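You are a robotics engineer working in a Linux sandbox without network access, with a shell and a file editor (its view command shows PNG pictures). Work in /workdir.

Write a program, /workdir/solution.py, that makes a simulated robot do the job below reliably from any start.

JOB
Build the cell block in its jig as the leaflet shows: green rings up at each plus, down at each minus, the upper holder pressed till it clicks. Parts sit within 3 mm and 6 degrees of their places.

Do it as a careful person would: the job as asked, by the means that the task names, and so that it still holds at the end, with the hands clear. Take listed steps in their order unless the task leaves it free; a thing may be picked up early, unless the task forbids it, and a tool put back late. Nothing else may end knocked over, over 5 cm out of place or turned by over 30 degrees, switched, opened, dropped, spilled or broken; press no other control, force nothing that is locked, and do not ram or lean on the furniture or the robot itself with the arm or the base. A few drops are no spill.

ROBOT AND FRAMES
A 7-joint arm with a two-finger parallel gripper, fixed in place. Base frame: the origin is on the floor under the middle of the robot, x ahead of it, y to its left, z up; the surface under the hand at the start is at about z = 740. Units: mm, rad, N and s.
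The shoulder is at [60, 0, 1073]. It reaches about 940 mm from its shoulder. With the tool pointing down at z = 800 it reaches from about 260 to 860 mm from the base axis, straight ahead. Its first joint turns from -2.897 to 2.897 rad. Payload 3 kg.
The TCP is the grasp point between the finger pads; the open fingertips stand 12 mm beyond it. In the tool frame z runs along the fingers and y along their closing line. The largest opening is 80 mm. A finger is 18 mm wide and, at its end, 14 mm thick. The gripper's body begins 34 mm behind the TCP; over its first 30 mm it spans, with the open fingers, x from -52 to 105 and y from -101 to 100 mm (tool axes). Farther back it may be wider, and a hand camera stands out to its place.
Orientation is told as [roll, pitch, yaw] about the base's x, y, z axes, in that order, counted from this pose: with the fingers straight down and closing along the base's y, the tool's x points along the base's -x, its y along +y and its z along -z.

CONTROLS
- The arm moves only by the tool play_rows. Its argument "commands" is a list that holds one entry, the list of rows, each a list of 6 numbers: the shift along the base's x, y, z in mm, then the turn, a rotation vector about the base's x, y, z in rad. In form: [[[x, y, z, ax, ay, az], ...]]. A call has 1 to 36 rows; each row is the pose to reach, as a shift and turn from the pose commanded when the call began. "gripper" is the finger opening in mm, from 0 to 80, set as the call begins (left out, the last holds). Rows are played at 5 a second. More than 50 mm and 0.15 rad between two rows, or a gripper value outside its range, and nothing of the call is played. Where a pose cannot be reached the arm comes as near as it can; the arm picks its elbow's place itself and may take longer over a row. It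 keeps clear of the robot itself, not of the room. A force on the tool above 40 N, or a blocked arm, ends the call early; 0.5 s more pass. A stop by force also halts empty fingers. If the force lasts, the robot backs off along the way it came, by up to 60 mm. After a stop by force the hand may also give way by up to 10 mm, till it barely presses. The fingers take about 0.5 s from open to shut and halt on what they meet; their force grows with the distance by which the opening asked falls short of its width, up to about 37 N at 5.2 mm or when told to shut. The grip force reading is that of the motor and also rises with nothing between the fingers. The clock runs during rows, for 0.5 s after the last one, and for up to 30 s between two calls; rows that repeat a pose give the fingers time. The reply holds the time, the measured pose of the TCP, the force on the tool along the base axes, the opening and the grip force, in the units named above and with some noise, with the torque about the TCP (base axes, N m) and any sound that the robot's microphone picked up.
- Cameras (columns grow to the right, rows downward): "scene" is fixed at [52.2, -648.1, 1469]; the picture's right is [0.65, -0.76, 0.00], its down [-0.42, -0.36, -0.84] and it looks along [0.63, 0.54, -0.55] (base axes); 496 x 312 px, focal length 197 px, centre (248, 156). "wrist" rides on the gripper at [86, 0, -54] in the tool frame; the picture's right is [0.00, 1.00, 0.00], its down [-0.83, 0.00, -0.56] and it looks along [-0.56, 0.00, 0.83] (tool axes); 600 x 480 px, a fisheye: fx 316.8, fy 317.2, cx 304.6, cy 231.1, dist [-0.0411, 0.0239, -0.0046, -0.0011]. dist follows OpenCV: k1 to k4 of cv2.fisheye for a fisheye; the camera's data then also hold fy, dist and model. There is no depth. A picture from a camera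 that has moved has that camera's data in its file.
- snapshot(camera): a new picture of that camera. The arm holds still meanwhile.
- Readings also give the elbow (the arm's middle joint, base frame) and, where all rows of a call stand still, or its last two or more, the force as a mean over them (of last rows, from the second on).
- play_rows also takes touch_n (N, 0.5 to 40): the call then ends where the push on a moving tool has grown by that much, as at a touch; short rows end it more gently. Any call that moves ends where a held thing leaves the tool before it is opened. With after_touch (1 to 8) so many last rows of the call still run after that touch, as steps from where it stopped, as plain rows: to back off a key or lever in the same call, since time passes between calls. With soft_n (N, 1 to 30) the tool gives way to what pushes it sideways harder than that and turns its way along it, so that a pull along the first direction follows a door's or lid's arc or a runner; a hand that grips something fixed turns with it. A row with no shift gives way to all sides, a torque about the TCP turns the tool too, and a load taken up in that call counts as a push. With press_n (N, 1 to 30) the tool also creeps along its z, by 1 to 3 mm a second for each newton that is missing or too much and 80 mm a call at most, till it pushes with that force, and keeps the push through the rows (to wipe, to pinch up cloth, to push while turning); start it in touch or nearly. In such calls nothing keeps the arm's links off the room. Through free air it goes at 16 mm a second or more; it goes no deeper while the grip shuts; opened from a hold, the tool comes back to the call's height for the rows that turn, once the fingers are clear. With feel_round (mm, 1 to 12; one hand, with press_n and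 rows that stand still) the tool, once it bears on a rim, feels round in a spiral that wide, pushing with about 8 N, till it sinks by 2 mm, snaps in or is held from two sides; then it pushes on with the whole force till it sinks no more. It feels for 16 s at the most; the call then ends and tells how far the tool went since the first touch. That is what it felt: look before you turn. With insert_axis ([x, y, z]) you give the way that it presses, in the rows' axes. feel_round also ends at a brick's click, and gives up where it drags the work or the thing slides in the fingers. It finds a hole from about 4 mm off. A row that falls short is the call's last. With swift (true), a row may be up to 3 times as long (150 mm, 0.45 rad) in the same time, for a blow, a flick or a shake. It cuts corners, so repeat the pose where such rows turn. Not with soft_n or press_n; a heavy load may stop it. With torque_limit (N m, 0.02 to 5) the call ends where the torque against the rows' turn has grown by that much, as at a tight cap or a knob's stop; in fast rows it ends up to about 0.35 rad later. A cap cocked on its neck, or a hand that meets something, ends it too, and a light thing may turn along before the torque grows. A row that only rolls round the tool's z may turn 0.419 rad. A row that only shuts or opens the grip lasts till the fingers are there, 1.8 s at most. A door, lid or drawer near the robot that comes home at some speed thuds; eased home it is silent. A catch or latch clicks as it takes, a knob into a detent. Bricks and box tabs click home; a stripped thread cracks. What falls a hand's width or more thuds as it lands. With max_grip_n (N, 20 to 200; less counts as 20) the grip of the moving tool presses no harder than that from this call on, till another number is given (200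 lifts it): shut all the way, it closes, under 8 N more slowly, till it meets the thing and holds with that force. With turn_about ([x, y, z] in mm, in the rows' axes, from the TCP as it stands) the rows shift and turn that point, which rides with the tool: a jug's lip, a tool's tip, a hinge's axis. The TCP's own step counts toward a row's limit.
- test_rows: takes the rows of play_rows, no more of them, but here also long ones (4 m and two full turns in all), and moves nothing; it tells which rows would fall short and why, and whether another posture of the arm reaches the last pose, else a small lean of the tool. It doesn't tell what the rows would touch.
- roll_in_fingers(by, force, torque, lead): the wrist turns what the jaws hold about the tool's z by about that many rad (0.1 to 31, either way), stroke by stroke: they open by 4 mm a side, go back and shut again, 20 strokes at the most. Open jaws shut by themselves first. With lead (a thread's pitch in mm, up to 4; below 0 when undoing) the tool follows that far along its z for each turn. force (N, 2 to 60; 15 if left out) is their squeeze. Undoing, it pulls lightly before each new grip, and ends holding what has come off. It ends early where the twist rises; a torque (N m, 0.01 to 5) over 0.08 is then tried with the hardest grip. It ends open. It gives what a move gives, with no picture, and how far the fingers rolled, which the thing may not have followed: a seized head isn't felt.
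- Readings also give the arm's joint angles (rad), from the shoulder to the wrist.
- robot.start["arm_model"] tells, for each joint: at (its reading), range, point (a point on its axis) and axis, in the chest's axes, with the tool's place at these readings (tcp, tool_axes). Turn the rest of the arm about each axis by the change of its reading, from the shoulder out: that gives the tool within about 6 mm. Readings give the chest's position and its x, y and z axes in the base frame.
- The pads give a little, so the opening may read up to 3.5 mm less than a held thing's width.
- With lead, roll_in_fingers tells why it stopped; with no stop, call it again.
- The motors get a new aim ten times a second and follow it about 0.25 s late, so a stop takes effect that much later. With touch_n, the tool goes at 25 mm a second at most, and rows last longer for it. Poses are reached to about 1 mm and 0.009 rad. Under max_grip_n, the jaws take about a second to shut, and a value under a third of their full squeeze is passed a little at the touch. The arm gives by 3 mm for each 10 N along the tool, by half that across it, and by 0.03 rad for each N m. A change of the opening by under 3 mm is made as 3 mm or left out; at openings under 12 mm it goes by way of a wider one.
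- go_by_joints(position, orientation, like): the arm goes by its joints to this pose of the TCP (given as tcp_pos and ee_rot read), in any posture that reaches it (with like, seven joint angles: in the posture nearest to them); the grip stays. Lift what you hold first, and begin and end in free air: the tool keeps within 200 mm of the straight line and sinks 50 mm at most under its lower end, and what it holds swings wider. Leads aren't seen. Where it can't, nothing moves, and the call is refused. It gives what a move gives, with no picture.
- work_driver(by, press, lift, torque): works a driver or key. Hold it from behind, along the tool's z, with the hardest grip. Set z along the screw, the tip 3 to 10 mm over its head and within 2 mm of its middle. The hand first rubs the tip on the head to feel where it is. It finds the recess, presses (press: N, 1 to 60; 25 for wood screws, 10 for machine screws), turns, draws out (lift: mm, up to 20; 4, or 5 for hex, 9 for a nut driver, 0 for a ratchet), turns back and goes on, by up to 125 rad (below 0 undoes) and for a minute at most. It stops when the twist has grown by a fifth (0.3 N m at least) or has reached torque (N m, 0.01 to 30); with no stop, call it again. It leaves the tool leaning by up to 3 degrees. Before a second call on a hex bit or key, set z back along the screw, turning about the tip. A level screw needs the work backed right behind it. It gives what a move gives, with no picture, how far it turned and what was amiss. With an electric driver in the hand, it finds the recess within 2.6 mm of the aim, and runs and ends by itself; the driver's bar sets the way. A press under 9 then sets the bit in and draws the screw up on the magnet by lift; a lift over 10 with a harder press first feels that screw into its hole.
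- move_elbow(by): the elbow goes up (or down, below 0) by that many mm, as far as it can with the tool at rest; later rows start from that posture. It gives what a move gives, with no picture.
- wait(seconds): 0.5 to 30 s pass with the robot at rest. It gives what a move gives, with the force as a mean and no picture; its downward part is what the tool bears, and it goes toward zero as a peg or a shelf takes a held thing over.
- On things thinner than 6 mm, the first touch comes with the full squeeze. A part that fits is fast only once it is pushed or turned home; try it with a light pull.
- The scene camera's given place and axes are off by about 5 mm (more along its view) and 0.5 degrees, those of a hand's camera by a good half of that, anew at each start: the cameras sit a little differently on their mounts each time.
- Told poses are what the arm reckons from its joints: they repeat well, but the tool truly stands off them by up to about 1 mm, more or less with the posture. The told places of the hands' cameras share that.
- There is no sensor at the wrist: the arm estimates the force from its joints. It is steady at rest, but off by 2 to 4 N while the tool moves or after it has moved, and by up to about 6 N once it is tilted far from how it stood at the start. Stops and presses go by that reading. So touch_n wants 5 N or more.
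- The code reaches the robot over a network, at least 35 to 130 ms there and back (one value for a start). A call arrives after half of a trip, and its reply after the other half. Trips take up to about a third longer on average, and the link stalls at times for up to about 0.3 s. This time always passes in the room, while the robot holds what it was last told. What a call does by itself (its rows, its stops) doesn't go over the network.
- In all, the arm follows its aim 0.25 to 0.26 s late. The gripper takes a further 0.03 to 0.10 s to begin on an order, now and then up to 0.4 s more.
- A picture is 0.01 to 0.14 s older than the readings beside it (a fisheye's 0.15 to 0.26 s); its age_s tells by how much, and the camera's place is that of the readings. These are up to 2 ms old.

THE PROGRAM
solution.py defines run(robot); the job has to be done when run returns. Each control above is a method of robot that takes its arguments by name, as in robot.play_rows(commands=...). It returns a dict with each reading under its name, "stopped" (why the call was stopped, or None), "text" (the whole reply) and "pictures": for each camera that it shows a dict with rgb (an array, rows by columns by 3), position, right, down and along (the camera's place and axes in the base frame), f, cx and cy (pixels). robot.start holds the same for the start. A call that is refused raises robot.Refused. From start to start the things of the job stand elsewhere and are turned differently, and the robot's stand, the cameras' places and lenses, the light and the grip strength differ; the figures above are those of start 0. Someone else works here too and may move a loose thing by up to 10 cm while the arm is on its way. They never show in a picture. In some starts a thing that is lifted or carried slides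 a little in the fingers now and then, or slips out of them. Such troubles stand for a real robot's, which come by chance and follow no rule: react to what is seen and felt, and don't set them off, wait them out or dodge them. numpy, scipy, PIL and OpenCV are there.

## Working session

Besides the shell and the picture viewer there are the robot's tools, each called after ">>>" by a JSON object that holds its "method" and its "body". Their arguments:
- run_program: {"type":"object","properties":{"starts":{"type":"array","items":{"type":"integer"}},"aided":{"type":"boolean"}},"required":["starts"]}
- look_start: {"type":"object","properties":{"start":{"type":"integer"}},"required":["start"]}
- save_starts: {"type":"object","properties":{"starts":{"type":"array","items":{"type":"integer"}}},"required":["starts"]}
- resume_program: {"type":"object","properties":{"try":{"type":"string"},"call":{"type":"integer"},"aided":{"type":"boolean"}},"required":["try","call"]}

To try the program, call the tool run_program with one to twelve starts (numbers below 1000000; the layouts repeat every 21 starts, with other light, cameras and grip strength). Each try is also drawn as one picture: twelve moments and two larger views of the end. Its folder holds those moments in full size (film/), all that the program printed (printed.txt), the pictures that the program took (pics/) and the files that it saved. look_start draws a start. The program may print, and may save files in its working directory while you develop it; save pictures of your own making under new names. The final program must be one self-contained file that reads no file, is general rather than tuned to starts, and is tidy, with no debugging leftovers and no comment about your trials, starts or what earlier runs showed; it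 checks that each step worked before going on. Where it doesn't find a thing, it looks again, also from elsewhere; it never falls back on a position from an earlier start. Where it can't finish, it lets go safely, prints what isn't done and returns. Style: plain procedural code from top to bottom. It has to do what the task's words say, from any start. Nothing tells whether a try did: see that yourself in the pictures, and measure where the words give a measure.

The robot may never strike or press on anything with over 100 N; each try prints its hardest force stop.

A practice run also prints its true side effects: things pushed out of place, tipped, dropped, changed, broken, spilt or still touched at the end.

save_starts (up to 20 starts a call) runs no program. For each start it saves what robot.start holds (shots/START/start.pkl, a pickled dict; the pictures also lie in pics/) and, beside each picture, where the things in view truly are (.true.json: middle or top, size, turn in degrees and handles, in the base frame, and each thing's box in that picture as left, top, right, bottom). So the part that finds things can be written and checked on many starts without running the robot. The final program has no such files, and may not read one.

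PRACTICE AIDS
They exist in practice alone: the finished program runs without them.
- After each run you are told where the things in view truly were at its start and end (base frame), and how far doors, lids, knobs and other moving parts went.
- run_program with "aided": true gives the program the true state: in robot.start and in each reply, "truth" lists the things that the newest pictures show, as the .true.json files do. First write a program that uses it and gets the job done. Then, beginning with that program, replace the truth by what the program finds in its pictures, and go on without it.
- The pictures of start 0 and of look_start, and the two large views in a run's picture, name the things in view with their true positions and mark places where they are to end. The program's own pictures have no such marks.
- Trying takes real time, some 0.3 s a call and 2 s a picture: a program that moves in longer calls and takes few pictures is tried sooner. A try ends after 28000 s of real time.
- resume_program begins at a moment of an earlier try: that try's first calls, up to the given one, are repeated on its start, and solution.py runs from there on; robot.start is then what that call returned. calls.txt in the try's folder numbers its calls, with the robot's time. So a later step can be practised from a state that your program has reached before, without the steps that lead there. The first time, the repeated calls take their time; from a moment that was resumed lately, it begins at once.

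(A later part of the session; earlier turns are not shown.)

>>> {"method": "resume_program", "body": {"try": "011_start16", "call": 298}}

```text
start 16: the program ran to its end; ended at 721 s after 62 calls; force stops 0; side effects: none; picture: runs/012_start16/film.png
truly, at the start (base frame, mm): black lower holder middle [729.0, 205.0, 776.0], turned 70.0 degrees; green sensing board middle [719.0, 525.0, 781.0], turned 3.0 degrees; banded cell middle [846.0, -150.0, 775.0], turned -70.0 degrees; banded cell middle [540.0, -213.0, 775.0], turned 101.0 degrees; banded cell middle [711.0, -264.0, 781.0], turned 116.0 degrees; banded cell middle [665.0, -266.0, 781.0], turned 69.0 degrees; banded cell middle [779.0, -136.0, 775.0], turned 82.0 degrees; banded cell middle [623.0, 267.0, 775.0], turned 136.0 degrees; banded cell middle [662.0, -174.0, 781.0], turned -119.0 degrees; banded cell middle [739.0, 339.0, 781.0], turned -160.0 degrees; banded cell middle [807.0, 439.0, 775.0], turned 57.0 degrees; banded cell middle [553.0, 378.0, 775.0], turned -70.0 degrees; banded cell middle [688.0, 379.0, 781.0], turned 59.0 degrees; banded cell middle [727.0, 430.0, 781.0], turned 12.0 degrees; tabbed nickel plate middle [651.0, -400.0, 750.0], turned -165.0 degrees; tabbed nickel plate middle [912.0, -197.0, 750.0], turned 85.0 degrees
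truly, at the end (base frame, mm): black lower holder middle [595.0, 101.0, 786.0], turned 90.0 degrees; green sensing board middle [446.0, 409.0, 773.0], turned -106.0 degrees; banded cell middle [613.0, 113.0, 787.0], turned -40.0 degrees; banded cell middle [577.0, 64.0, 787.0], turned 131.0 degrees; banded cell middle [578.0, 138.0, 787.0], turned -147.0 degrees; banded cell middle [577.0, 88.0, 787.0], turned 56.0 degrees; banded cell middle [578.0, 162.0, 787.0], turned 108.0 degrees; banded cell middle [577.0, 39.0, 787.0], turned 169.0 degrees; banded cell middle [613.0, 88.0, 787.0], turned -130.0 degrees; banded cell middle [613.0, 162.0, 787.0], turned -19.0 degrees; banded cell middle [577.0, 113.0, 787.0], turned -118.0 degrees; banded cell middle [612.0, 39.0, 787.0], turned 87.0 degrees; banded cell middle [613.0, 137.0, 787.0], turned 42.0 degrees; tabbed nickel plate middle [651.0, -400.0, 750.0], turned -165.0 degrees; tabbed nickel plate middle [912.0, -197.0, 750.0], turned 85.0 degrees; tabbed nickel plate middle [888.0, -294.0, 750.0], turned 84.0 degrees
[298 p-1] STEP board
[302 p1] locate board [1.01 0.38 0.55] 0.91
[302 p1] chips 0.7068818165330527
[302 p1] locate board [0.01 0.02 0.1 ] 0.9
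[302 p1] PART board [719.38 526.48 746.81] [183.08   1.18 -21.97] [ 0.    0.   68.83]
[304 p2] locate stand [-0.45 -0.5   0.47] 0.99
[306 p3] locate stand [ 0.15 -0.08 -0.14] 0.99
[309 p3] pick board [-0.42 -0.58 -0.42 -0.06  0.09  0.01] width 0.9 40.0
[312 p4] grip [ 0.05  0.77 -0.05 -0.03  0.11 -1.02] [0.38, 0.33, 0.32, 0.37, 0.26, 0.18, 0.26]
[312 p4] base [-0.26 -0.11 -0.27 -0.1  -0.01 -0.19] 0.71
[316 p4] settled [-0.24  0.03  0.24 -0.06 -0.03  0.03] [-1.4, 0.2, -0.4]
[317 p4] down [ 13.08  -0.02 -31.91   0.18  -0.09   0.13] [-1.4, -0.4, -1.2]
[318 p4] >> stopped in row 4: it sank and bears again, or is held from two sides; the commanded pose is now the measured one {} ion: [0.0, 0.1, 1073.1]
chest axes: [[1.0, 0.0, 0.0], [0.0, 1.0, 0.0], [0.0, 0.0, 1.0]]
stopped in row 4: it sank and bears again, or is held from two sides; the commanded pose is now the measured one
[318 p4] felt [ 13.3   -0.4  -11.66   0.23  -9.03  -0.45] ['the tool went since the first touch: [-0.1, -7.1, -15.9]']
[320 p5] grip [ 0.04 -0.3  -0.95  0.57 -2.95  1.22] [0.19, 0.27, 0.22, 0.25, 0.23, 0.14, 0.07]
[320 p5] TROUBLE the board is not in the fingers as it should be
[341 p13] CHECKPOINT stock
[341 p13] STEP board
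[341 p13] TROUBLE no board was found
[359 p21] CHECKPOINT stock
```

```bash
cd /workdir && ls -la . src dev runs | head -120 && wc -l src/*.py
```

```text
.:
total 184
drwxr-xr-x  8 agent agent   4096 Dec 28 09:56 .
drwxr-xr-x 22 root  root    4096 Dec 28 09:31 ..
drwxr-xr-x  2 agent agent   4096 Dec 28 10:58 dev
drwxr-xr-x  2 agent agent   4096 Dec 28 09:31 pics
drwxr-xr-x 30 agent agent   4096 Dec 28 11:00 runs
drwxr-xr-x 22 agent agent   4096 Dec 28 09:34 shots
-rw-r--r--  1 agent agent 150594 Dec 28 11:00 solution.py
drwxr-xr-x  2 agent agent   4096 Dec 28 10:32 src
drwxr-xr-x  3 agent agent   4096 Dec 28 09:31 start0

dev:
total 44656
drwxr-xr-x 2 agent agent     4096 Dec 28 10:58 .
drwxr-xr-x 8 agent agent     4096 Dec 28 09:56 ..
-rw-r--r-- 1 agent agent  1561950 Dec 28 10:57 a.png
-rw-r--r-- 1 agent agent  2411854 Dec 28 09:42 b.png
-rw-r--r-- 1 agent agent     3621 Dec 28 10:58 bundle.py
-rw-r--r-- 1 agent agent     1574 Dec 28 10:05 cal.pkl
-rw-r--r-- 1 agent agent      963 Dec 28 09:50 col.py
-rw-r--r-- 1 agent agent      196 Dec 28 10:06 err0.pkl
-rw-r--r-- 1 agent agent      808 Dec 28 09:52 ex1.py
-rw-r--r-- 1 agent agent      345 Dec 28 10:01 ex2.py
-rw-r--r-- 1 agent agent     1436 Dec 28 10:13 ex3.py
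-rw-r--r-- 1 agent agent     5274 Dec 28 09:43 fit.py
-rw-r--r-- 1 agent agent     1847 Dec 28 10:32 hook.py
-rw-r--r-- 1 agent agent      813 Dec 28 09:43 jig.pkl
-rw-r--r-- 1 agent agent     3362 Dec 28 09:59 jigs.pkl
-rw-r--r-- 1 agent agent     2841 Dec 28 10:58 ld.py
-rw-r--r-- 1 agent agent     2232 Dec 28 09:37 lib.py
-rw-r--r-- 1 agent agent  3507896 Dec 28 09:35 m0.png
-rw-r--r-- 1 agent agent  3355218 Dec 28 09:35 m1.png
-rw-r--r-- 1 agent agent     2336 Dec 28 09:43 m_jig.py
-rw-r--r-- 1 agent agent     1572 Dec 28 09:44 m_low.py
-rw-r--r-- 1 agent agent      637 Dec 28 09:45 m_rest.py
-rw-r--r-- 1 agent agent     1731 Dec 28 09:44 m_up.py
-rw-r--r-- 1 agent agent      507 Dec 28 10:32 main.py
-rw-r--r-- 1 agent agent      409 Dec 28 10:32 mk.py
-rw-r--r-- 1 agent agent      426 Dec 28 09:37 mont.py
-rw-r--r-- 1 agent agent     1657 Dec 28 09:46 mv.py
-rw-r--r-- 1 agent agent     1193 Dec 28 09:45 reach.py
-rw-r--r-- 1 agent agent      671 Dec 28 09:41 show.py
-rw-r--r-- 1 agent agent      263 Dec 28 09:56 t1.py
-rw-r--r-- 1 agent agent     1286 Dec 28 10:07 t10.py
-rw-r--r-- 1 agent agent      867 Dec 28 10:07 t11.py
-rw-r--r-- 1 agent agent     2023 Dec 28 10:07 t12.py
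-rw-r--r-- 1 agent agent      605 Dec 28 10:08 t13.py
-rw-r--r-- 1 agent agent      999 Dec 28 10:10 t14.py
-rw-r--r-- 1 agent agent     1661 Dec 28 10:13 t15.py
-rw-r--r-- 1 agent agent      516 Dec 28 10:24 t16.py
-rw-r--r-- 1 agent agent      145 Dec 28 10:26 t17.py
-rw-r--r-- 1 agent agent      606 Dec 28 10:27 t18.py
-rw-r--r-- 1 agent agent      904 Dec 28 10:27 t19.py
-rw-r--r-- 1 agent agent      826 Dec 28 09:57 t2.py
-rw-r--r-- 1 agent agent      290 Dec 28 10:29 t20.py
-rw-r--r-- 1 agent agent     1538 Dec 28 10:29 t21.py
-rw-r--r-- 1 agent agent      329 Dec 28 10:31 t22.py
-rw-r--r-- 1 agent agent     1489 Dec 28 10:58 t23.py
-rw-r--r-- 1 agent agent     1044 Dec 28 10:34 t24.py
-rw-r--r-- 1 agent agent     1216 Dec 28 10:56 t25.py
-rw-r--r-- 1 agent agent      710 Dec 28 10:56 t26.py
-rw-r--r-- 1 agent agent      435 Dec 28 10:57 t27.py
-rw-r--r-- 1 agent agent      774 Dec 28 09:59 t3.py
-rw-r--r-- 1 agent agent      421 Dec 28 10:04 t4.py
-rw-r--r-- 1 agent agent      982 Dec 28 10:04 t5.py
-rw-r--r-- 1 agent agent     1387 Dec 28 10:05 t6.py
-rw-r--r-- 1 agent agent      958 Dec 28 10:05 t7.py
-rw-r--r-- 1 agent agent     2160 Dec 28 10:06 t8.py
-rw-r--r-- 1 agent agent     1131 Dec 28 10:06 t9.py
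-rw-r--r-- 1 agent agent    23754 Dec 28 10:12 things.pkl
-rw-r--r-- 1 agent agent    51914 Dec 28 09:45 truth.pkl
-rw-r--r-- 1 agent agent 34578867 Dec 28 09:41 v5.pkl

runs:
total 120
drwxr-xr-x 30 agent agent 4096 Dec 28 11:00 .
drwxr-xr-x  8 agent agent 4096 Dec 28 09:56 ..
drwxr-xr-x  3 agent agent 4096 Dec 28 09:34 002_start1
drwxr-xr-x  4 agent agent 4096 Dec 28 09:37 003_start0
drwxr-xr-x  4 agent agent 4096 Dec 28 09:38 004_start0
drwxr-xr-x  4 agent agent 4096 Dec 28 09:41 005_start0
drwxr-xr-x  4 agent agent 4096 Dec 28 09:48 006_start0
drwxr-xr-x  4 agent agent 4096 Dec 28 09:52 007_start0
drwxr-xr-x  4 agent agent 4096 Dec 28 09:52 007_start13
drwxr-xr-x  4 agent agent 4096 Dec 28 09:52 007_start15
drwxr-xr-x  4 agent agent 4096 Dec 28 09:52 007_start17
drwxr-xr-x  4 agent agent 4096 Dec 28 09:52 007_start2
drwxr-xr-x  4 agent agent 4096 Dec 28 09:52 007_start8
drwxr-xr-x  4 agent agent 4096 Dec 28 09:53 008_start13
drwxr-xr-x  4 agent agent 4096 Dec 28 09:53 008_start15
drwxr-xr-x  4 agent agent 4096 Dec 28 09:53 008_start17
drwxr-xr-x  4 agent agent 4096 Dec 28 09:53 008_start2
drwxr-xr-x  4 agent agent 4096 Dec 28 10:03 009_start0
drwxr-xr-x  4 agent agent 4096 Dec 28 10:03 009_start13
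drwxr-xr-x  4 agent agent 4096 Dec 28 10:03 009_start15
drwxr-xr-x  4 agent agent 4096 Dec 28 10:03 009_start16
drwxr-xr-x  4 agent agent 4096 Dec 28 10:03 009_start2
drwxr-xr-x  4 agent agent 4096 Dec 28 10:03 009_start6
drwxr-xr-x  4 agent agent 4096 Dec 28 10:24 010_start0
drwxr-xr-x  4 agent agent 4096 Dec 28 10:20 010_start16
drwxr-xr-x  4 agent agent 4096 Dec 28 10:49 011_start1
drwxr-xr-x  4 agent agent 4096 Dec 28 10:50 011_start13
drwxr-xr-x  4 agent agent 4096 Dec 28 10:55 011_start16
drwxr-xr-x  4 agent agent 4096 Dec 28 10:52 011_start2
drwxr-xr-x  4 agent agent 4096 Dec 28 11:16 012_start16

src:
total 76
drwxr-xr-x 2 agent agent  4096 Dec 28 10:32 .
drwxr-xr-x 8 agent agent  4096 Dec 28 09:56 ..
-rw-r--r-- 1 agent agent  2261 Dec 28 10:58 a_head.py
-rw-r--r-- 1 agent agent  3860 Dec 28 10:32 b_pics.py
-rw-r--r-- 1 agent agent  3488 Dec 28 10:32 c_models.py
-rw-r--r-- 1 agent agent 10531 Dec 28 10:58 d_fit.py
-rw-r--r-- 1 agent agent  4761 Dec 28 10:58 e_arm.py
-rw-r--r-- 1 agent agent  7183 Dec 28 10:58 f_find.py
-rw-r--r-- 1 agent agent  6863 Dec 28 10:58 g_plan.py
-rw-r--r-- 1 agent agent  9686 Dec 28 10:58 h_hand.py
   94 src/a_head.py
   91 src/b_pics.py
   69 src/c_models.py
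  200 src/d_fit.py
  130 src/e_arm.py
  146 src/f_find.py
  131 src/g_plan.py
  207 src/h_hand.py
  124 src/i_job.py
 1192 total
```

```bash
cd /workdir && cat src/a_head.py src/b_pics.py src/c_models.py src/d_fit.py
```

```text
"""Build a 2 x 6 cell block in its jig, guided by the hand camera.

Lengths are in mm. A pose is a 4 x 4 matrix in the base frame.
"""
from itertools import product

import cv2
import numpy as np
from scipy.ndimage import gaussian_filter1d, maximum_filter, uniform_filter1d
from scipy.spatial.transform import Rotation

TABLE = 740.0
SHOULDER = np.array([60.0, 0.0, 1073.0])
FINGERS_DOWN = np.diag([-1.0, 1.0, -1.0])

# What the program knows: the robot, its last reading, the pose last commanded,
# the correction of the camera's mount, and the things on the bench.
S = {}


class Trouble(Exception):
    """A step did not work."""


# ---------------------------------------------------------------- poses

def pose(position=(0, 0, 0), rotation=np.eye(3)):
    T = np.eye(4)
    T[:3, :3], T[:3, 3] = rotation, position
    return T


def turn(axis, degrees):
    return Rotation.from_euler(axis, degrees, degrees=True).as_matrix()


def flat(x, y, z, yaw=0.0):
    return pose((x, y, z), turn('z', yaw))


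def nudge(step):
    """The pose of a shift (mm) and a rotation vector (degrees)."""
    return pose(step[:3], Rotation.from_rotvec(np.radians(step[3:])).as_matrix())


def as_step(T):
    return np.r_[T[:3, 3], np.degrees(Rotation.from_matrix(T[:3, :3]).as_rotvec())]


def inv(T):
    return np.linalg.inv(T)


def move(T, points):
    return np.asarray(points, float) @ T[:3, :3].T + T[:3, 3]


def raised(T, height):
    return pose((0, 0, height)) @ T


def turned(T, rotation, point):
    """T, turned about a point."""
    return pose(point, rotation) @ pose(-point) @ T


def levelled(T, height):
    return flat(T[0, 3], T[1, 3], height, yaw_of(T))


def yaw_of(T):
    return np.degrees(np.arctan2(T[1, 0], T[0, 0]))


def wrap(degrees, period=360):
    return (degrees + period / 2) % period - period / 2


def bearing(point):
    return np.degrees(np.arctan2(point[1] - SHOULDER[1], point[0] - SHOULDER[0]))


def radius(point):
    return np.hypot(point[0] - SHOULDER[0], point[1] - SHOULDER[1])


def polar(distance, azimuth, z):
    a = np.radians(azimuth)
    return np.array([SHOULDER[0] + distance * np.cos(a), SHOULDER[1] + distance * np.sin(a), z])


def unit(v):
    return v / (np.linalg.norm(v, axis=-1, keepdims=True) + 1e-12)


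# ---------------------------------------------------------------- pictures

# Colour classes, one bit each, so that they can be joined with |.
MAT, PURPLE, BLUE, ORANGE, YELLOW, RED, BLACK, GREY, RING, PCB, HIDDEN = (1 << i for i in range(11))
MAT_RGB = np.array([74.0, 140.0, 109.0])


def balance(rgb):
    """Scale the colours so that the bench mat looks the same in any light."""
    r, g, b = rgb[::4, ::4].reshape(-1, 3).T + 1.0
    mat = (g > 50) & (abs(r / g - 0.53) < 0.16) & (abs(b / g - 0.78) < 0.16)
    if mat.sum() > 400:
        S['gain'] = MAT_RGB / np.median(np.c_[r, g, b][mat], axis=0)
    return (rgb * S.get('gain', 1.0)).astype(np.float32)


def classify(rgb):
    h, s, v = cv2.split(cv2.cvtColor(cv2.GaussianBlur(rgb, (0, 0), 0.6), cv2.COLOR_RGB2HSV))
    rules = [((v < 85) & (s * v < 18), BLACK),
             (s < 0.2, GREY),
             ((h > 243) & (h < 320), PURPLE),
             ((h > 195) & (h <= 243), BLUE),
             ((h >= 320) | (h < 10), RED),
             (h < 36, ORANGE),
             (h < 75, YELLOW),
             ((s > 0.42) & (h < 145) & (v > 140), RING),
             ((s > 0.6) & (h < 152), PCB)]
    return np.select(*zip(*rules), MAT).astype(np.uint16)


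def camera_pose(picture):
    u, _, v = np.linalg.svd(np.array([picture[k] for k in ('right', 'down', 'along')], float).T)
    return pose(picture['position'], u @ v)


def project(points):
    """Pixels of points given in the fisheye camera's frame."""
    focal, middle, k = S['lens']
    r = np.hypot(points[..., 0], points[..., 1]) + 1e-9
    a = np.minimum(np.arctan2(r, points[..., 2]), 1.5)
    return middle + focal * points[..., :2] * (a * np.polyval(k, a * a) / r)[..., None]


def rays(pixels):
    """Directions, in the camera's frame, in which these pixels look."""
    focal, middle, k = S['lens']
    xy = (pixels - middle) / focal
    a = d = np.linalg.norm(xy, axis=-1, keepdims=True) + 1e-9
    for _ in range(6):
        a = d / np.polyval(k, a * a)
    return np.concatenate([xy * np.sin(a) / d, np.cos(a)], -1)


def learn_camera(picture, tool):
    """Note the lens, the camera's place on the tool, and where each pixel looks."""
    S['lens'] = (np.array([picture['f'], picture['fy']]), np.array([picture['cx'], picture['cy']]),
                 np.r_[picture['dist'][::-1], 1.0])
    S['mount'], S['mount error'] = inv(tool) @ camera_pose(picture), np.zeros(6)
    rows, columns = picture['rgb'].shape[:2]
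    S['rays'] = rays(np.dstack(np.meshgrid(np.arange(columns), np.arange(rows))).astype(float))


def make_view(picture, opening):
    """A picture with its colour classes; the hand and the dark corners count as hidden."""
    rgb = balance(picture['rgb'].astype(np.float32))
    label = classify(rgb)
    eye, d = S['mount'][:3, 3], S['rays'] @ S['mount'][:3, :3].T
    back = np.maximum(-d[..., 0], 1e-6)
    fingers = ((eye[2] + (eye[0] - 11) * d[..., 2] / back < 15)
               & ((eye[0] + 9) * abs(d[..., 1]) / back > opening / 2 - 3))
    label[fingers | (back > 2.6 * d[..., 2]) | (S['rays'][..., 2] < 0.5)] = HIDDEN
    label[[0, -1]] = label[:, [0, -1]] = HIDDEN
    return {'rgb': rgb, 'label': label, 'tool': camera_pose(picture) @ inv(S['mount'])}


def camera_of(view):
    return view['tool'] @ S['mount'] @ nudge(S['mount error'])


def labels_at(view, pixels):
    rows, columns = view['label'].shape
    return view['label'][np.clip(np.rint(pixels[..., 1]).astype(int), 0, rows - 1),
                         np.clip(np.rint(pixels[..., 0]).astype(int), 0, columns - 1)]



def colour_share(views, points, colours):
    """The share of these points, as far as the views show them, that has one of the colours."""
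    label = np.concatenate([labels_at(view, project(move(inv(camera_of(view)), points))) for view in views])
    return ((label & colours) > 0).sum() / max(1, (label != HIDDEN).sum())

# ---------------------------------------------------------------- shapes of the things

def prism(colour, outline, z0, z1):
    """A convex upright solid: its bounding planes, and points along its edges."""
    a = np.array(outline, float)
    b = np.roll(a, -1, 0)
    sides = np.c_[unit(b - a)[:, ::-1] * (1, -1), np.zeros(len(a))]
    up = np.array([0, 0, 1.0])
    edges = []
    for i, side in enumerate(sides):
        for p, q, other in (((*a[i], z1), (*b[i], z1), up), ((*a[i], z0), (*b[i], z0), -up),
                            ((*a[i], z0), (*a[i], z1), sides[i - 1])):
            p, q = np.array(p), np.array(q)
            count = max(1, int(np.linalg.norm(q - p) / 4))
            edges += [(p + (q - p) * (k + 0.5) / count, unit(q - p), side, other) for k in range(count)]
    return {'colour': colour, 'outline': a, 'z': (z0, z1), 'edges': np.array(edges),
            'normals': np.vstack([sides, up, -up]), 'offsets': np.r_[(sides[:, :2] * a).sum(1), z1, -z0]}


def box(colour, x0, x1, y0, y1, z0, z1):
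    (x0, x1), (y0, y1) = sorted((x0, x1)), sorted((y0, y1))
    return prism(colour, [(x0, y0), (x1, y0), (x1, y1), (x0, y1)], z0, z1)


def rod(colour, x, y, r, z0, z1):
    a = np.arange(24) * np.pi / 12
    return prism(colour, np.c_[np.cos(a), np.sin(a)] * r * 1.005 + (x, y), z0, z1)


BOTH = (-1, 1)
COLUMNS = (np.arange(6) - 2.5) * 24.5
SOCKETS = [(u, v) for v in (17.5, -17.5) for u in COLUMNS]
POCKETS = (-49.0, 0.0, 49.0)
MARKS_AT = -52.0
SLEEVE = PURPLE | BLUE | RED

# The block's frame has x along its rows and y away from the jig's strip of marks.
# A cell's z points to its plus end; the board's chips face its -y.
SHAPES = {
    'jig': [box(GREY, -115, 115, -61.5, 54.9, -8, 0)]
    + [box(ORANGE, s * 40.4, s * 72.5, t * 31.1, t * 40.4, 0, 7.3) for s in BOTH for t in BOTH]
    + [box(ORANGE, s * 84.3, s * 95.4, -14, 14, 0, 8) for s in BOTH],
    'lower holder': [box(BLACK, -73.7, 73.7, -29.9, 29.9, 0, 1.8)]
    + [rod(BLACK, u, v, 11.8, 1.8, 15.3) for u, v in SOCKETS]
    + [box(BLACK, s * 78, s * 82.4, -6.9, 6.9, 0, 72.2) for s in BOTH]
    + [box(BLACK, s * 73.7, s * 78, -6.9, 6.9, 0, 60.2) for s in BOTH],
    'upper holder': [box(BLUE, -73.5, 73.5, -29.6, 29.6, 9.4, 11.7), box(BLUE, -86.2, 86.2, -7, 7, 9.4, 11.7)]
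    + [box(BLUE, -73.5, 73.5, s * 28.7, s * 29.6, 11.7, 14.5) for s in BOTH]
    + [box(BLUE, s * 72.6, s * 73.5, -28.7, 28.7, 11.7, 14.5) for s in BOTH]
    + [box(BLUE, s * 84, s * 86.2, -7, 7, 1, 9.4) for s in BOTH]
    + [rod(BLUE, u, v, 12.1, 0, 9.4) for u, v in SOCKETS],
    'cell': [rod(SLEEVE, 0, 0, 10.45, -35, 25.3), rod(GREY, 0, 0, 10.5, 25.3, 32),
             rod(SLEEVE, 0, 0, 10.5, 32, 34.8), rod(GREY, 0, 0, 8.3, -35.2, -35),
             rod(RING, 0, 0, 9.9, 34.8, 34.9), rod(GREY, 0, 0, 5.1, 34.9, 35)],
    'board': [box(PCB, -76.9, 76.9, -0.8, 0.8, 0, 65.8), box(GREY, 33, 60, -4.2, -0.8, 18.2, 28.1),
              box(BLACK, -60, -44, -2.5, -0.8, 16.2, 32)]
    + [box(BLACK, x - 4.5, x + 4.5, -2.5, -0.8, 18, 28) for x in (-27.4, -14.4, -1.5, 11.5)],
    'stand': [box(ORANGE, -49.7, 49.7, -30, 30, 0, 6), box(ORANGE, -45.3, 45.3, -11.7, 11.7, 6, 18.5)],
    'plate': [box(GREY, -22.5, 22.5, -27, 27, 0, 0.4), box(GREY, -7, 7, -0.3, 0.3, 0.4, 20)],
    'caddy': [box(YELLOW, -66, 66, -43, 43, 0, 6)]
    + [rod(YELLOW, x, y, 14, 6, 24) for x in (-46, 0, 46) for y in (-23, 23)],
    'leaflet': [box(GREY, -215, 215, 0, 40, 0, 300)],
}


def thing(kind, T):
    return {'kind': kind, 'pose': T}


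# ---------------------------------------------------------------- measuring poses

def first_hits(things, eye, directions):
    """Distance and colour of the first solid on each ray."""
    distance, colour = np.full(len(directions), np.inf), np.zeros(len(directions), int)
    for item in things:
        back = inv(item['pose'])
        o, d = move(back, eye), directions @ back[:3, :3].T
        for part in SHAPES[item['kind']]:
            along = d @ part['normals'].T + 1e-12
            t = (part['offsets'] - part['normals'] @ o) / along
            enter = np.where(along < 0, t, 0).max(1)
            hit = (enter < np.where(along > 0, t, np.inf).min(1)) & (enter < distance)
            distance[hit], colour[hit] = enter[hit], part['colour']
    return distance, colour


def outline(view, item, scene):
    """Points of a thing where its colour should meet another in this view, with the edge's normal."""
    parts = SHAPES[item['kind']]
    edges = np.vstack([part['edges'] for part in parts])
    colour = np.concatenate([np.full(len(part['edges']), part['colour']) for part in parts])
    camera = camera_of(view)
    seen = inv(camera) @ item['pose']
    sight = inv(seen)[:3, 3] - edges[:, 0]
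    keep = (sight * edges[:, 2]).sum(1) * (sight * edges[:, 3]).sum(1) < 0
    keep &= labels_at(view, project(move(seen, edges[:, 0]))) != HIDDEN
    if item['kind'] == 'jig':
        keep &= edges[:, 0, 2] > -1
    edges, colour, sight = edges[keep], colour[keep], sight[keep]
    points = edges[:, 0]
    pixels = project(move(seen, points))
    outward = np.cross(edges[:, 1], sight)
    outward *= np.sign((outward * (edges[:, 2] + edges[:, 3])).sum(1))[:, None]
    normals = unit(project(move(seen, points + 0.1 * edges[:, 1])) - pixels)[:, ::-1] * (1, -1)
    normals *= np.sign((normals * (project(move(seen, points + 0.1 * unit(outward))) - pixels)).sum(1))[:, None]
    probes = np.vstack([pixels + k * normals for k in (-1.5, 0.3, 2.5)])
    distance, met = first_hits(scene, camera[:3, 3], rays(probes) @ camera[:3, :3].T)
    distance, same = distance.reshape(3, -1), met.reshape(3, -1) == colour
    keep = same[0] & ~same[1:].any(0) & (distance[1] > np.linalg.norm(sight, axis=1) - 3)
    return points[keep], pixels[keep], normals[keep], colour[keep]


def find_edges(view, pixels, normals, colour, reach):
    """How far out along each normal the colour really ends (pixels), and whether it does.

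    Mere shading of the thing's own colour counts little.
    """
    s = np.arange(-reach - 3, reach + 3.01, 0.25)
    line = (pixels[:, None] + s[:, None] * normals[:, None]).astype(np.float32)
    beside = (normals[:, None, ::-1] * (1, -1)).astype(np.float32)
    rgb = sum(cv2.remap(view['rgb'], line + k * beside, None, cv2.INTER_CUBIC) for k in (-1, 0, 1)) / 3
    label = labels_at(view, line)
    inside = ((label & colour[:, None]) > 0).astype(float)
    own = unit((rgb * inside[..., None]).sum(1))[:, None] * np.where(colour == BLACK, 0, 0.85)[:, None, None]
    change = gaussian_filter1d(rgb, 2.5, axis=1, order=1) * 4
    slope = np.linalg.norm(change - unit(own) * (change * own).sum(2, keepdims=True), axis=2)
    inside = uniform_filter1d(inside, 7, axis=1)
    gate = np.clip(inside[:, 4:-20] - inside[:, 20:-4], 0, 1)
    peak = (slope[:, 12:-12] >= slope[:, 11:-13]) & (slope[:, 12:-12] >= slope[:, 13:-11])
    merit = peak * gate * np.sqrt(slope[:, 12:-12]) * np.exp(-0.5 * (s[12:-12] / reach) ** 2)
    i, k = np.arange(len(pixels)), merit.argmax(1)
    a, b, c = (slope[i, k + 12 + j] for j in (-1, 0, 1))
    found = (merit[i, k] > 0) & (gate[i, k] > 0.4) & (b > 3) & (label[i, k + 24] != HIDDEN)
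    return s[k + 12] + 0.125 * (a - c) / np.minimum(a - 2 * b + c, -1e-6), found


def fit(item, views, spread, others=(), reaches=(8, 5, 3, 2), pivot=np.eye(4), mount_spread=np.zeros(6), joined=()):
    """Fit a thing's outline to the views; returns its pose and the share of the outline that matches.

    The spreads say how far the pose (in the frame `pivot` of the thing) and the camera's mount may be off.
    The `joined` things move with it, and their outlines count too.
    """
    start, spreads = item['pose'] @ pivot, np.r_[spread, mount_spread]
    free, x, mount, share = np.flatnonzero(spreads), np.zeros(12), S['mount error'], 0.0
    group = [item, *joined]
    others = [other for other in others if not any(other is member for member in group)]
    offsets = [inv(item['pose']) @ member['pose'] for member in group]

    def placed(x):
        S['mount error'] = mount + x[6:]
        return start @ nudge(x[:6]) @ inv(pivot)

    for reach in reaches:
        matches, expected = [], 0
        moved = [thing(member['kind'], placed(x) @ offset) for member, offset in zip(group, offsets)]
        for view, (member, offset) in product(views, zip(moved, offsets)):
            points, pixels, normals, colour = outline(view, member, moved + others)
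            expected += len(points)
            if len(points):
                out, ok = find_edges(view, pixels, normals, colour, reach)
                matches.append((view, move(offset, points[ok]), (pixels + out[:, None] * normals)[ok], normals[ok]))
        count = sum(len(match[1]) for match in matches)
        if count < 8:
            return item['pose'], 0.0

        def errors(x):
            T = placed(x)
            return np.concatenate([((project(move(inv(camera_of(view)) @ T, points)) - pixels) * normals).sum(1)
                                   for view, points, pixels, normals in matches])

        for _ in range(5):
            e = errors(x)
            J = np.array([(errors(x + 0.01 * np.eye(12)[k]) - e) / 0.01 for k in free]).T
            w = min(1, 30 * len(views) / count) / 0.3 ** 2 / (1 + (e / (0.25 * reach)) ** 2)
            prior = 1 / spreads[free] ** 2
            x[free] -= np.linalg.solve(J.T @ (w[:, None] * J) + np.diag(prior), J.T @ (w * e) + prior * x[free])
        share = (abs(errors(x)) < 1.2).sum() / expected
    return placed(x), share


# ---------------------------------------------------------------- searching

GRID = 2.0


def plan_view(views, middle, half, z):
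    """The level z as the views agree on it: a function from colours to a map of their share."""
    x, y = np.meshgrid(*(m + np.arange(-half, half + 1, GRID) for m in middle[:2]))
    points = np.dstack([x, y, np.full_like(x, z)])
    shares = {}
    for view in views:
        camera = camera_of(view)
        down = (camera[2, 3] - z) / np.linalg.norm(points - camera[:3, 3], axis=2)
        near = down > 0.45
        label = labels_at(view, project(move(inv(camera), points[near])))
        for colour in np.unique(label[label != HIDDEN]):
            shares.setdefault(colour, np.zeros(x.shape, np.float32))[near] += (label == colour) * down[near] ** 3
    total = sum(shares.values()) + np.full(x.shape, 0.01, np.float32)
    return points, lambda colours: sum(share for colour, share in shares.items() if colour & colours) / total


def stencil(shapes, yaw, size):
    """A mask of these outlines, turned by yaw, with weights that add up to one."""
    mask = np.zeros((4 * size, 4 * size), np.uint8)
    for shape, value in shapes:
        corners = shape['outline'] @ turn('z', yaw)[:2, :2].T * 4 / GRID + 2 * size - 0.5
        cv2.fillConvexPoly(mask, np.rint(corners).astype(np.int32), value)
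    mask = cv2.resize(mask.astype(np.float32), (size, size), interpolation=cv2.INTER_AREA)
    return mask / mask.sum()


def patch(colours, weight, shapes, holes=()):
    return colours, weight, [(shape, 1) for shape in shapes] + [(hole, 0) for hole in holes]


def slab(x, y):
    return box(0, -x, x, -y, y, 0, 1)


def disc(r, x=0.0, y=0.0):
    return rod(0, x, y, r, 0, 1)


def blot(colours, x, y):
    """A rectangle of a colour, with something else around it."""
    return [patch(colours, 1, [slab(x - 2, y - 2)]), patch(colours, -1, [slab(x + 10, y + 10)], [slab(x + 3, y + 3)])]


# How things look from above: the level to look at, the turns to try, and patches of colour.
PATTERNS = {
    'jig': (TABLE + 10, range(0, 360, 4),
            [patch(ORANGE, 0.5, SHAPES['jig'][1:]),
             patch(GREY | RED, 0.5, [box(0, -111, 111, -59, 52, 0, 1)], [slab(96, 41)]),
             patch(GREY | RED, -0.5, [box(0, -124, 124, -71, 64, 0, 1)], [box(0, -116, 116, -63, 56, 0, 1)]),
             patch(RED, 1, [box(0, -70, 70, MARKS_AT - 6, MARKS_AT + 6, 0, 1)])]),
    'lower holder': (TABLE + 8, range(0, 180, 4), blot(BLACK, 76, 30)),
    'upper holder': (TABLE + 10, range(0, 180, 4), blot(BLUE, 76, 30)),
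    'stand': (TABLE + 10, range(0, 180, 5), blot(ORANGE, 47, 22)),
    'plate': (TABLE, range(0, 180, 6), blot(GREY, 22.5, 27)),
    'caddy': (TABLE + 6, range(0, 180, 5), blot(YELLOW, 66, 43)),
    'leaflet': (TABLE, range(0, 360, 3),
                [patch(GREY, 1, [box(0, -205, 205, 4, 40, 0, 1)]),
                 patch(GREY, -1, [box(0, -205, 205, -16, -4, 0, 1)]),
                 patch(GREY, -0.5, [box(0, s * 222, s * 250, 0, 20, 0, 1) for s in BOTH])]),
    'plus end': (TABLE + 73, [0], [patch(RING, 1, [disc(9.5)], [disc(5.5)]), patch(GREY, 0.3, [disc(3.5)]),
                                   patch(RING, -1, [disc(17)], [disc(13)])]),
    'minus end': (TABLE + 73, [0], [patch(GREY, 0.8, [disc(7)]), patch(PURPLE, 0.5, [disc(11)], [disc(8.5)]),
                                    patch(GREY, -1, [disc(14)], [disc(11)])]),
    'lying cell': (TABLE + 11, range(0, 180, 6), blot(PURPLE, 35, 10)),
}


def search(views, name, middle, half, least):
    """Places within `half` of `middle` that match a pattern, best first: (score, x, y, yaw)."""
    z, yaws, patches = PATTERNS[name]
    extent = max(np.linalg.norm(shape['outline'], axis=1).max() for _, _, shapes in patches for shape, _ in shapes)
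    size = 2 * int(extent / GRID) + 3
    points, share = plan_view(views, middle, half + extent, z)
    maps = [np.asarray(share(colours), np.float32) for colours, _, _ in patches]
    best, best_yaw = np.full(points.shape[:2], -1.0), np.zeros(points.shape[:2])
    for yaw in yaws:
        score = sum(weight * cv2.filter2D(image, -1, stencil(shapes, yaw, size))
                    for image, (_, weight, shapes) in zip(maps, patches))
        best_yaw[score > best], best = yaw, np.maximum(best, score)
    peaks = (best > least) & (best == maximum_filter(best, size // 2))
    peaks &= (abs(points[..., :2] - middle[:2]) <= half).all(2)
    return sorted(zip(best[peaks], points[peaks, 0], points[peaks, 1], best_yaw[peaks]), reverse=True)
```

```bash
cd /workdir && cat src/e_arm.py src/f_find.py
```

```text
# ---------------------------------------------------------------- the arm

CRUISE = 920.0


def tool_pose(position, yaw, lean=(0, 0)):
    """Fingers down, turned by yaw, then leant by a level rotation vector (degrees)."""
    return pose(position, nudge([0, 0, 0, *lean, 0])[:3, :3] @ turn('z', yaw) @ FINGERS_DOWN)


def angles_of(T):
    """The yaw and lean of a tool pose; the yaw is counted the way the wrist can turn."""
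    axis = np.cross((0, 0, -1), T[:3, 2])
    lean = unit(axis)[:2] * np.degrees(np.arctan2(np.linalg.norm(axis), -T[2, 2]))
    yaw = yaw_of(nudge([0, 0, 0, *-lean, 0])[:3, :3] @ T[:3, :3] @ FINGERS_DOWN)
    middle = bearing(T[:3, 3]) + 45
    return np.r_[middle + wrap(yaw - middle), lean]


def reach_left(T):
    """How much farther the arm could stretch at this pose; below zero also where the wrist would not turn."""
    z = T[:3, 2]
    wrist = T[:3, 3] - 207 * z - SHOULDER
    along = wrist @ z
    if abs(angles_of(T)[0] - bearing(T[:3, 3]) - 45) > 150:
        return -1.0
    return 719 - np.hypot(along, np.linalg.norm(wrist - along * z) - 88)


def note(reply):
    S['reading'] = reply
    S['tool'] = pose(reply['tcp_pos'], Rotation.from_euler('xyz', reply['ee_rot']).as_matrix() @ FINGERS_DOWN)


def leg(a, b, pace):
    """Poses along a straight way from a to b, with a soft start and end; pace is in mm per row."""
    qa, qb = np.r_[a[:3, 3], angles_of(a)], np.r_[b[:3, 3], angles_of(b)]
    count = int(max(np.linalg.norm(qb[:3] - qa[:3]) / pace, np.linalg.norm(qb[3:] - qa[3:]) / 6) + 1)
    t = np.arange(1, count + 1) / count
    t = t - 0.35 * np.sin(2 * np.pi * t) / (2 * np.pi)
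    return [tool_pose(q[:3], q[3], q[4:]) for q in qa + t[:, None] * (qb - qa)]


def follow(path, **options):
    """Play these tool poses; returns why the arm stopped early, if it did."""
    while path:
        rows = []
        for T in path[:36]:
            rotation = Rotation.from_matrix(T[:3, :3] @ S['aim'][:3, :3].T).as_rotvec()
            if np.linalg.norm(rotation) > 2.8:
                break
            rows.append([float(x) for x in np.r_[T[:3, 3] - S['aim'][:3, 3], rotation]])
        note(S['robot'].play_rows(commands=[rows], **options))
        S['aim'], path = path[len(rows) - 1], path[len(rows):]
        stopped = S['reading']['stopped'] or ('out of reach' if 'out of reach' in S['reading']['text'] else None)
        if stopped:
            S['aim'] = S['tool']
            return stopped
    return None


def glide(*targets, pace=34, **options):
    """Go through free air by way of these poses, and come to rest."""
    path = [S['aim']]
    for T in targets:
        path += leg(path[-1], T, pace)
    stopped = follow(path[1:] + [path[-1]] * 2, **options)
    if stopped:
        raise Trouble(f'the arm stopped: {stopped}')


def aloft(T):
    """The pose above T, drawn in from the back of the bench, where the hand can turn and cruise."""
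    p = T[:3, 3]
    return pose(polar(min(radius(p), 680), bearing(p), max(p[2], CRUISE)), T[:3, :3])


def above(T):
    return raised(T, max(0, CRUISE - T[2, 3]))


def travel(T, **options):
    """Go up, across and down to T."""
    here = S['aim']
    if np.linalg.norm(as_step(inv(here) @ T)[3:]) < 25 and min(here[2, 3], T[2, 3]) >= CRUISE:
        glide(T, **options)
    else:
        glide(above(here), aloft(here), aloft(T), above(T), T, **options)


def settle(T, within=0.25):
    """Correct the arm's small errors until the measured pose is T."""
    for _ in range(4):
        error = as_step(inv(S['tool']) @ T)
        if np.linalg.norm(error[:2]) < within and abs(error[2]) < 2 * within and abs(error[3:]).max() < within:
            break
        glide(S['aim'] @ nudge(0.7 * error))
    S['aim'] = T


def fingers(opening, **options):
    """Set the fingers, and return the opening at which they come to rest."""
    follow([S['aim']] * 4, gripper=float(opening), **options)
    return S['reading']['opening']


def look():
    return make_view(S['robot'].snapshot(camera='wrist')['pictures']['wrist'], S['reading']['opening'])


def look_from(T, **options):
    travel(T, **options)
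    return look()


def facing(target, yaw, distance, slant=0.0, lean=(0, 0)):
    """The tool pose whose camera is `distance` from the target, which it sees `slant` off the fingers' line."""
    T = tool_pose((0, 0, 0), yaw, lean)
    sight = np.array([-np.sin(np.radians(slant)), 0, np.cos(np.radians(slant))])
    return pose(target - T[:3, :3] @ (S['mount'][:3, 3] + distance * sight), T[:3, :3])



def within_reach(T):
    """T, drawn toward the robot as far as the arm needs."""
    for _ in range(40):
        if reach_left(T) < 8:
            T = pose(polar(radius(T[:3, 3]) - 10, bearing(T[:3, 3]), T[2, 3]), T[:3, :3])
    return T

# ---------------------------------------------------------------- finding the things

def find_jig(view):
    views = [view]
    start = bearing(S['tool'][:3, 3])
    for azimuth in (0, -35, 35, None):
        for _, x, y, yaw in search(views, 'jig', polar(450, start / 2, 0), 550, 0.55):
            T, share = fit(thing('jig', flat(x, y, TABLE + 8.2, yaw)), views[-1:], [8, 8, 0, 0, 0, 4])
            if share > 0.35:
                return thing('jig', T)
        if azimuth is not None:
            views.append(look_from(tool_pose(polar(480, azimuth, 1040), azimuth)))
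    raise Trouble('the jig was not found')


def calibrate(jig):
    """Look at the jig from several sides, and solve for its pose and the camera's true mount."""
    middle, ahead = jig['pose'][:3, 3], yaw_of(jig['pose']) + 90
    views = [look_from(facing(middle, ahead + yaw, distance, slant))
             for yaw, distance, slant in ((-80, 270, 22), (0, 330, 30), (0, 250, 0), (90, 270, 22), (170, 270, 15))]
    jig['pose'], share = fit(jig, views, [8, 8, 0.2, 0.15, 0.15, 3], reaches=(8, 5, 3, 2, 2),
                             mount_spread=[3, 3, 3, 0.7, 0.7, 0.7])
    if share < 0.5:
        raise Trouble('the jig could not be measured')
    return views


def read_marks(jig, views):
    """The sign of each column: 1 where the jig's strip has a red plus, else -1."""
    cross = np.array([(0, 0, 0), (3, 0, 0), (-3, 0, 0), (0, 3, 0), (0, -3, 0)])
    shares = [colour_share(views, move(jig['pose'], cross + (u, MARKS_AT, 0)), RED) for u in COLUMNS]
    debug('marks', np.array(shares))
    return [1 if share > max(shares) / 2 else -1 for share in shares]


def survey(jig):
    """Pictures of the whole bench."""
    middle = bearing(jig['pose'][:3, 3])
    stops = [(480, a) for a in (38, -18, -48)] + [(720, a) for a in (-50, -29, -8, 13, 34)]
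    views = []
    for distance, azimuth in stops:
        T = tool_pose(polar(distance, middle + azimuth, 1020), middle + azimuth)
        glide(T)
        views.append(look())
    return views


def known(kind, placed=None):
    return [item for item in S['things'] if item['kind'] == kind and placed in (None, 'placed' in item)]


def nearby(item, distance=170):
    """The other things that may hide this one."""
    return [other for other in S['things'] if other is not item and other['kind'] != 'leaflet'
            and np.linalg.norm(other['pose'][:2, 3] - item['pose'][:2, 3]) < distance]


def best_views(views, point, count=3):
    """The views that show a point from nearest by."""
    showing = [view for view in views if labels_at(view, project(move(inv(camera_of(view)), point))) != HIDDEN]
    return sorted(showing, key=lambda view: np.linalg.norm(camera_of(view)[:3, 3] - point))[:count]


def end_up(item):
    """1 for a thing the right way up, -1 for one upside down, 0 for one on its side."""
    return int(round(item['pose'][2, 2] / 1.4))


def refit(item, views, shift=4.0, rise=0.6, reaches=(8, 5, 3, 2), joined=()):
    """Fit a thing that rests on something: it is free to shift and turn, hardly to rise or tilt."""
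    spin = 0 if item['kind'] == 'cell' and end_up(item) else shift
    return fit(item, views, [shift, shift, rise, 0.2, 0.2, spin], nearby(item), reaches,
               pose(rotation=item['pose'][:3, :3].T), joined=joined)


def chips_seen(board, views):
    """How much more than its back a board's front shows of chips, by the face that each view sees."""
    chips = np.array([(*part['outline'].mean(0), np.mean(part['z'])) for part in SHAPES['board'][1:]])
    score = 0.0
    for view in views:
        facing_front = -unit(move(inv(board['pose']), camera_of(view)[:3, 3]) - (0, 0, 23))[1]
        points = chips if facing_front > 0 else chips * (-1, -1, 1)
        if abs(facing_front) > 0.3:
            score += facing_front * (colour_share([view], move(board['pose'], points), BLACK | GREY) - 0.35)
    return score


def guesses(pattern, x, y, yaw):
    """The kind of thing and the poses that a match of a pattern stands for."""
    if pattern.endswith('end'):
        in_caddy = any((abs(move(inv(caddy['pose']), (x, y, TABLE))) < (66, 43, 9)).all() for caddy in known('caddy'))
        return 'cell', [pose((x, y, TABLE + 35 + 6 * in_caddy), turn('x', 0 if pattern == 'plus end' else 180))]
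    if pattern == 'lying cell':
        return 'cell', [flat(x, y, TABLE + 10.5, yaw + a) @ pose(rotation=turn('y', 90)) for a in (0, 180)]
    if pattern == 'stand':
        return 'board', [flat(x, y, TABLE + 7.5, yaw + a) @ pose((0, d, 0)) for a in (0, 180) for d in (-17, 0, 17)]
    return pattern, [flat(x, y, TABLE, yaw)]


def add_things(pattern, views, wanted, least):
    """Add up to `wanted` things that match a pattern and whose outline confirms it."""
    jig = S['jig']['pose']
    if wanted <= 0:
        return
    for _, x, y, yaw in search(views, pattern, polar(600, bearing(jig[:3, 3]) - 8, 0), 640, least)[:wanted + 8]:
        u, v, _ = move(inv(jig), (x, y, 0))
        if wanted <= 0 or radius((x, y)) > 1000 or (abs(u) < 80 and abs(v) < 32):
            continue
        kind, poses = guesses(pattern, x, y, yaw)
        showing = best_views(views, poses[0][:3, 3])
        T, share = max((refit(thing(kind, T), showing) for T in poses), key=lambda result: result[1])
        if share > 0.4 and all(np.linalg.norm(T[:2, 3] - other['pose'][:2, 3]) > 15 for other in known(kind)):
            S['things'].append(thing(kind, T))
            wanted -= 1


def take_stock():
    """Survey the bench and list anew all that is not yet built in."""
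    jig = S['jig']
    views = S['survey'] = survey(jig)
    S['things'] = [item for item in S['things'] if 'placed' in item]
    S['things'] += [thing('leaflet', flat(x, y, TABLE, yaw) @ pose(rotation=turn('x', -30))) for _, x, y, yaw
                    in search(views, 'leaflet', polar(850, bearing(jig['pose'][:3, 3]) - 5, 0), 200, 0.6)[:1]]
    add_things('caddy', views, 2, 0.4)
    for pattern, least in (('plus end', 0.42), ('minus end', 0.6), ('lying cell', 0.25)):
        add_things(pattern, views, 12 - len(known('cell')), least)
    for pattern, kind, count in (('lower holder',) * 2 + (1,), ('upper holder',) * 2 + (1,),
                                 ('stand', 'board', 1), ('plate', 'plate', 3)):
        add_things(pattern, views, count - len(known(kind)), 0.45)
    for board in known('board', placed=False):
        S['stand'] = thing('stand', raised(board['pose'], -7.5))
    S['things'] += [S['stand']] if 'stand' in S else []


def free_spot(without):
    """A place on the bare mat, in easy reach and far from the other things."""
    middle = bearing(S['jig']['pose'][:3, 3])
    around = np.array([(x, y, 0) for x in range(-100, 101, 25) for y in range(-100, 101, 25)])

    def merit(spot):
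        room = np.linalg.norm(obstacles(spot, without)[:, :2] - spot[:2], axis=1).min(initial=170)
        bare = colour_share(best_views(S['survey'], spot, 1) or S['survey'], spot + around, MAT)
        return room + 200 * bare - abs(radius(spot) - 560) / 5 - abs(bearing(spot) - middle) / 2

    return max((polar(r, middle + a, TABLE) for r in range(440, 681, 40) for a in range(-42, 43, 6)), key=merit)
```

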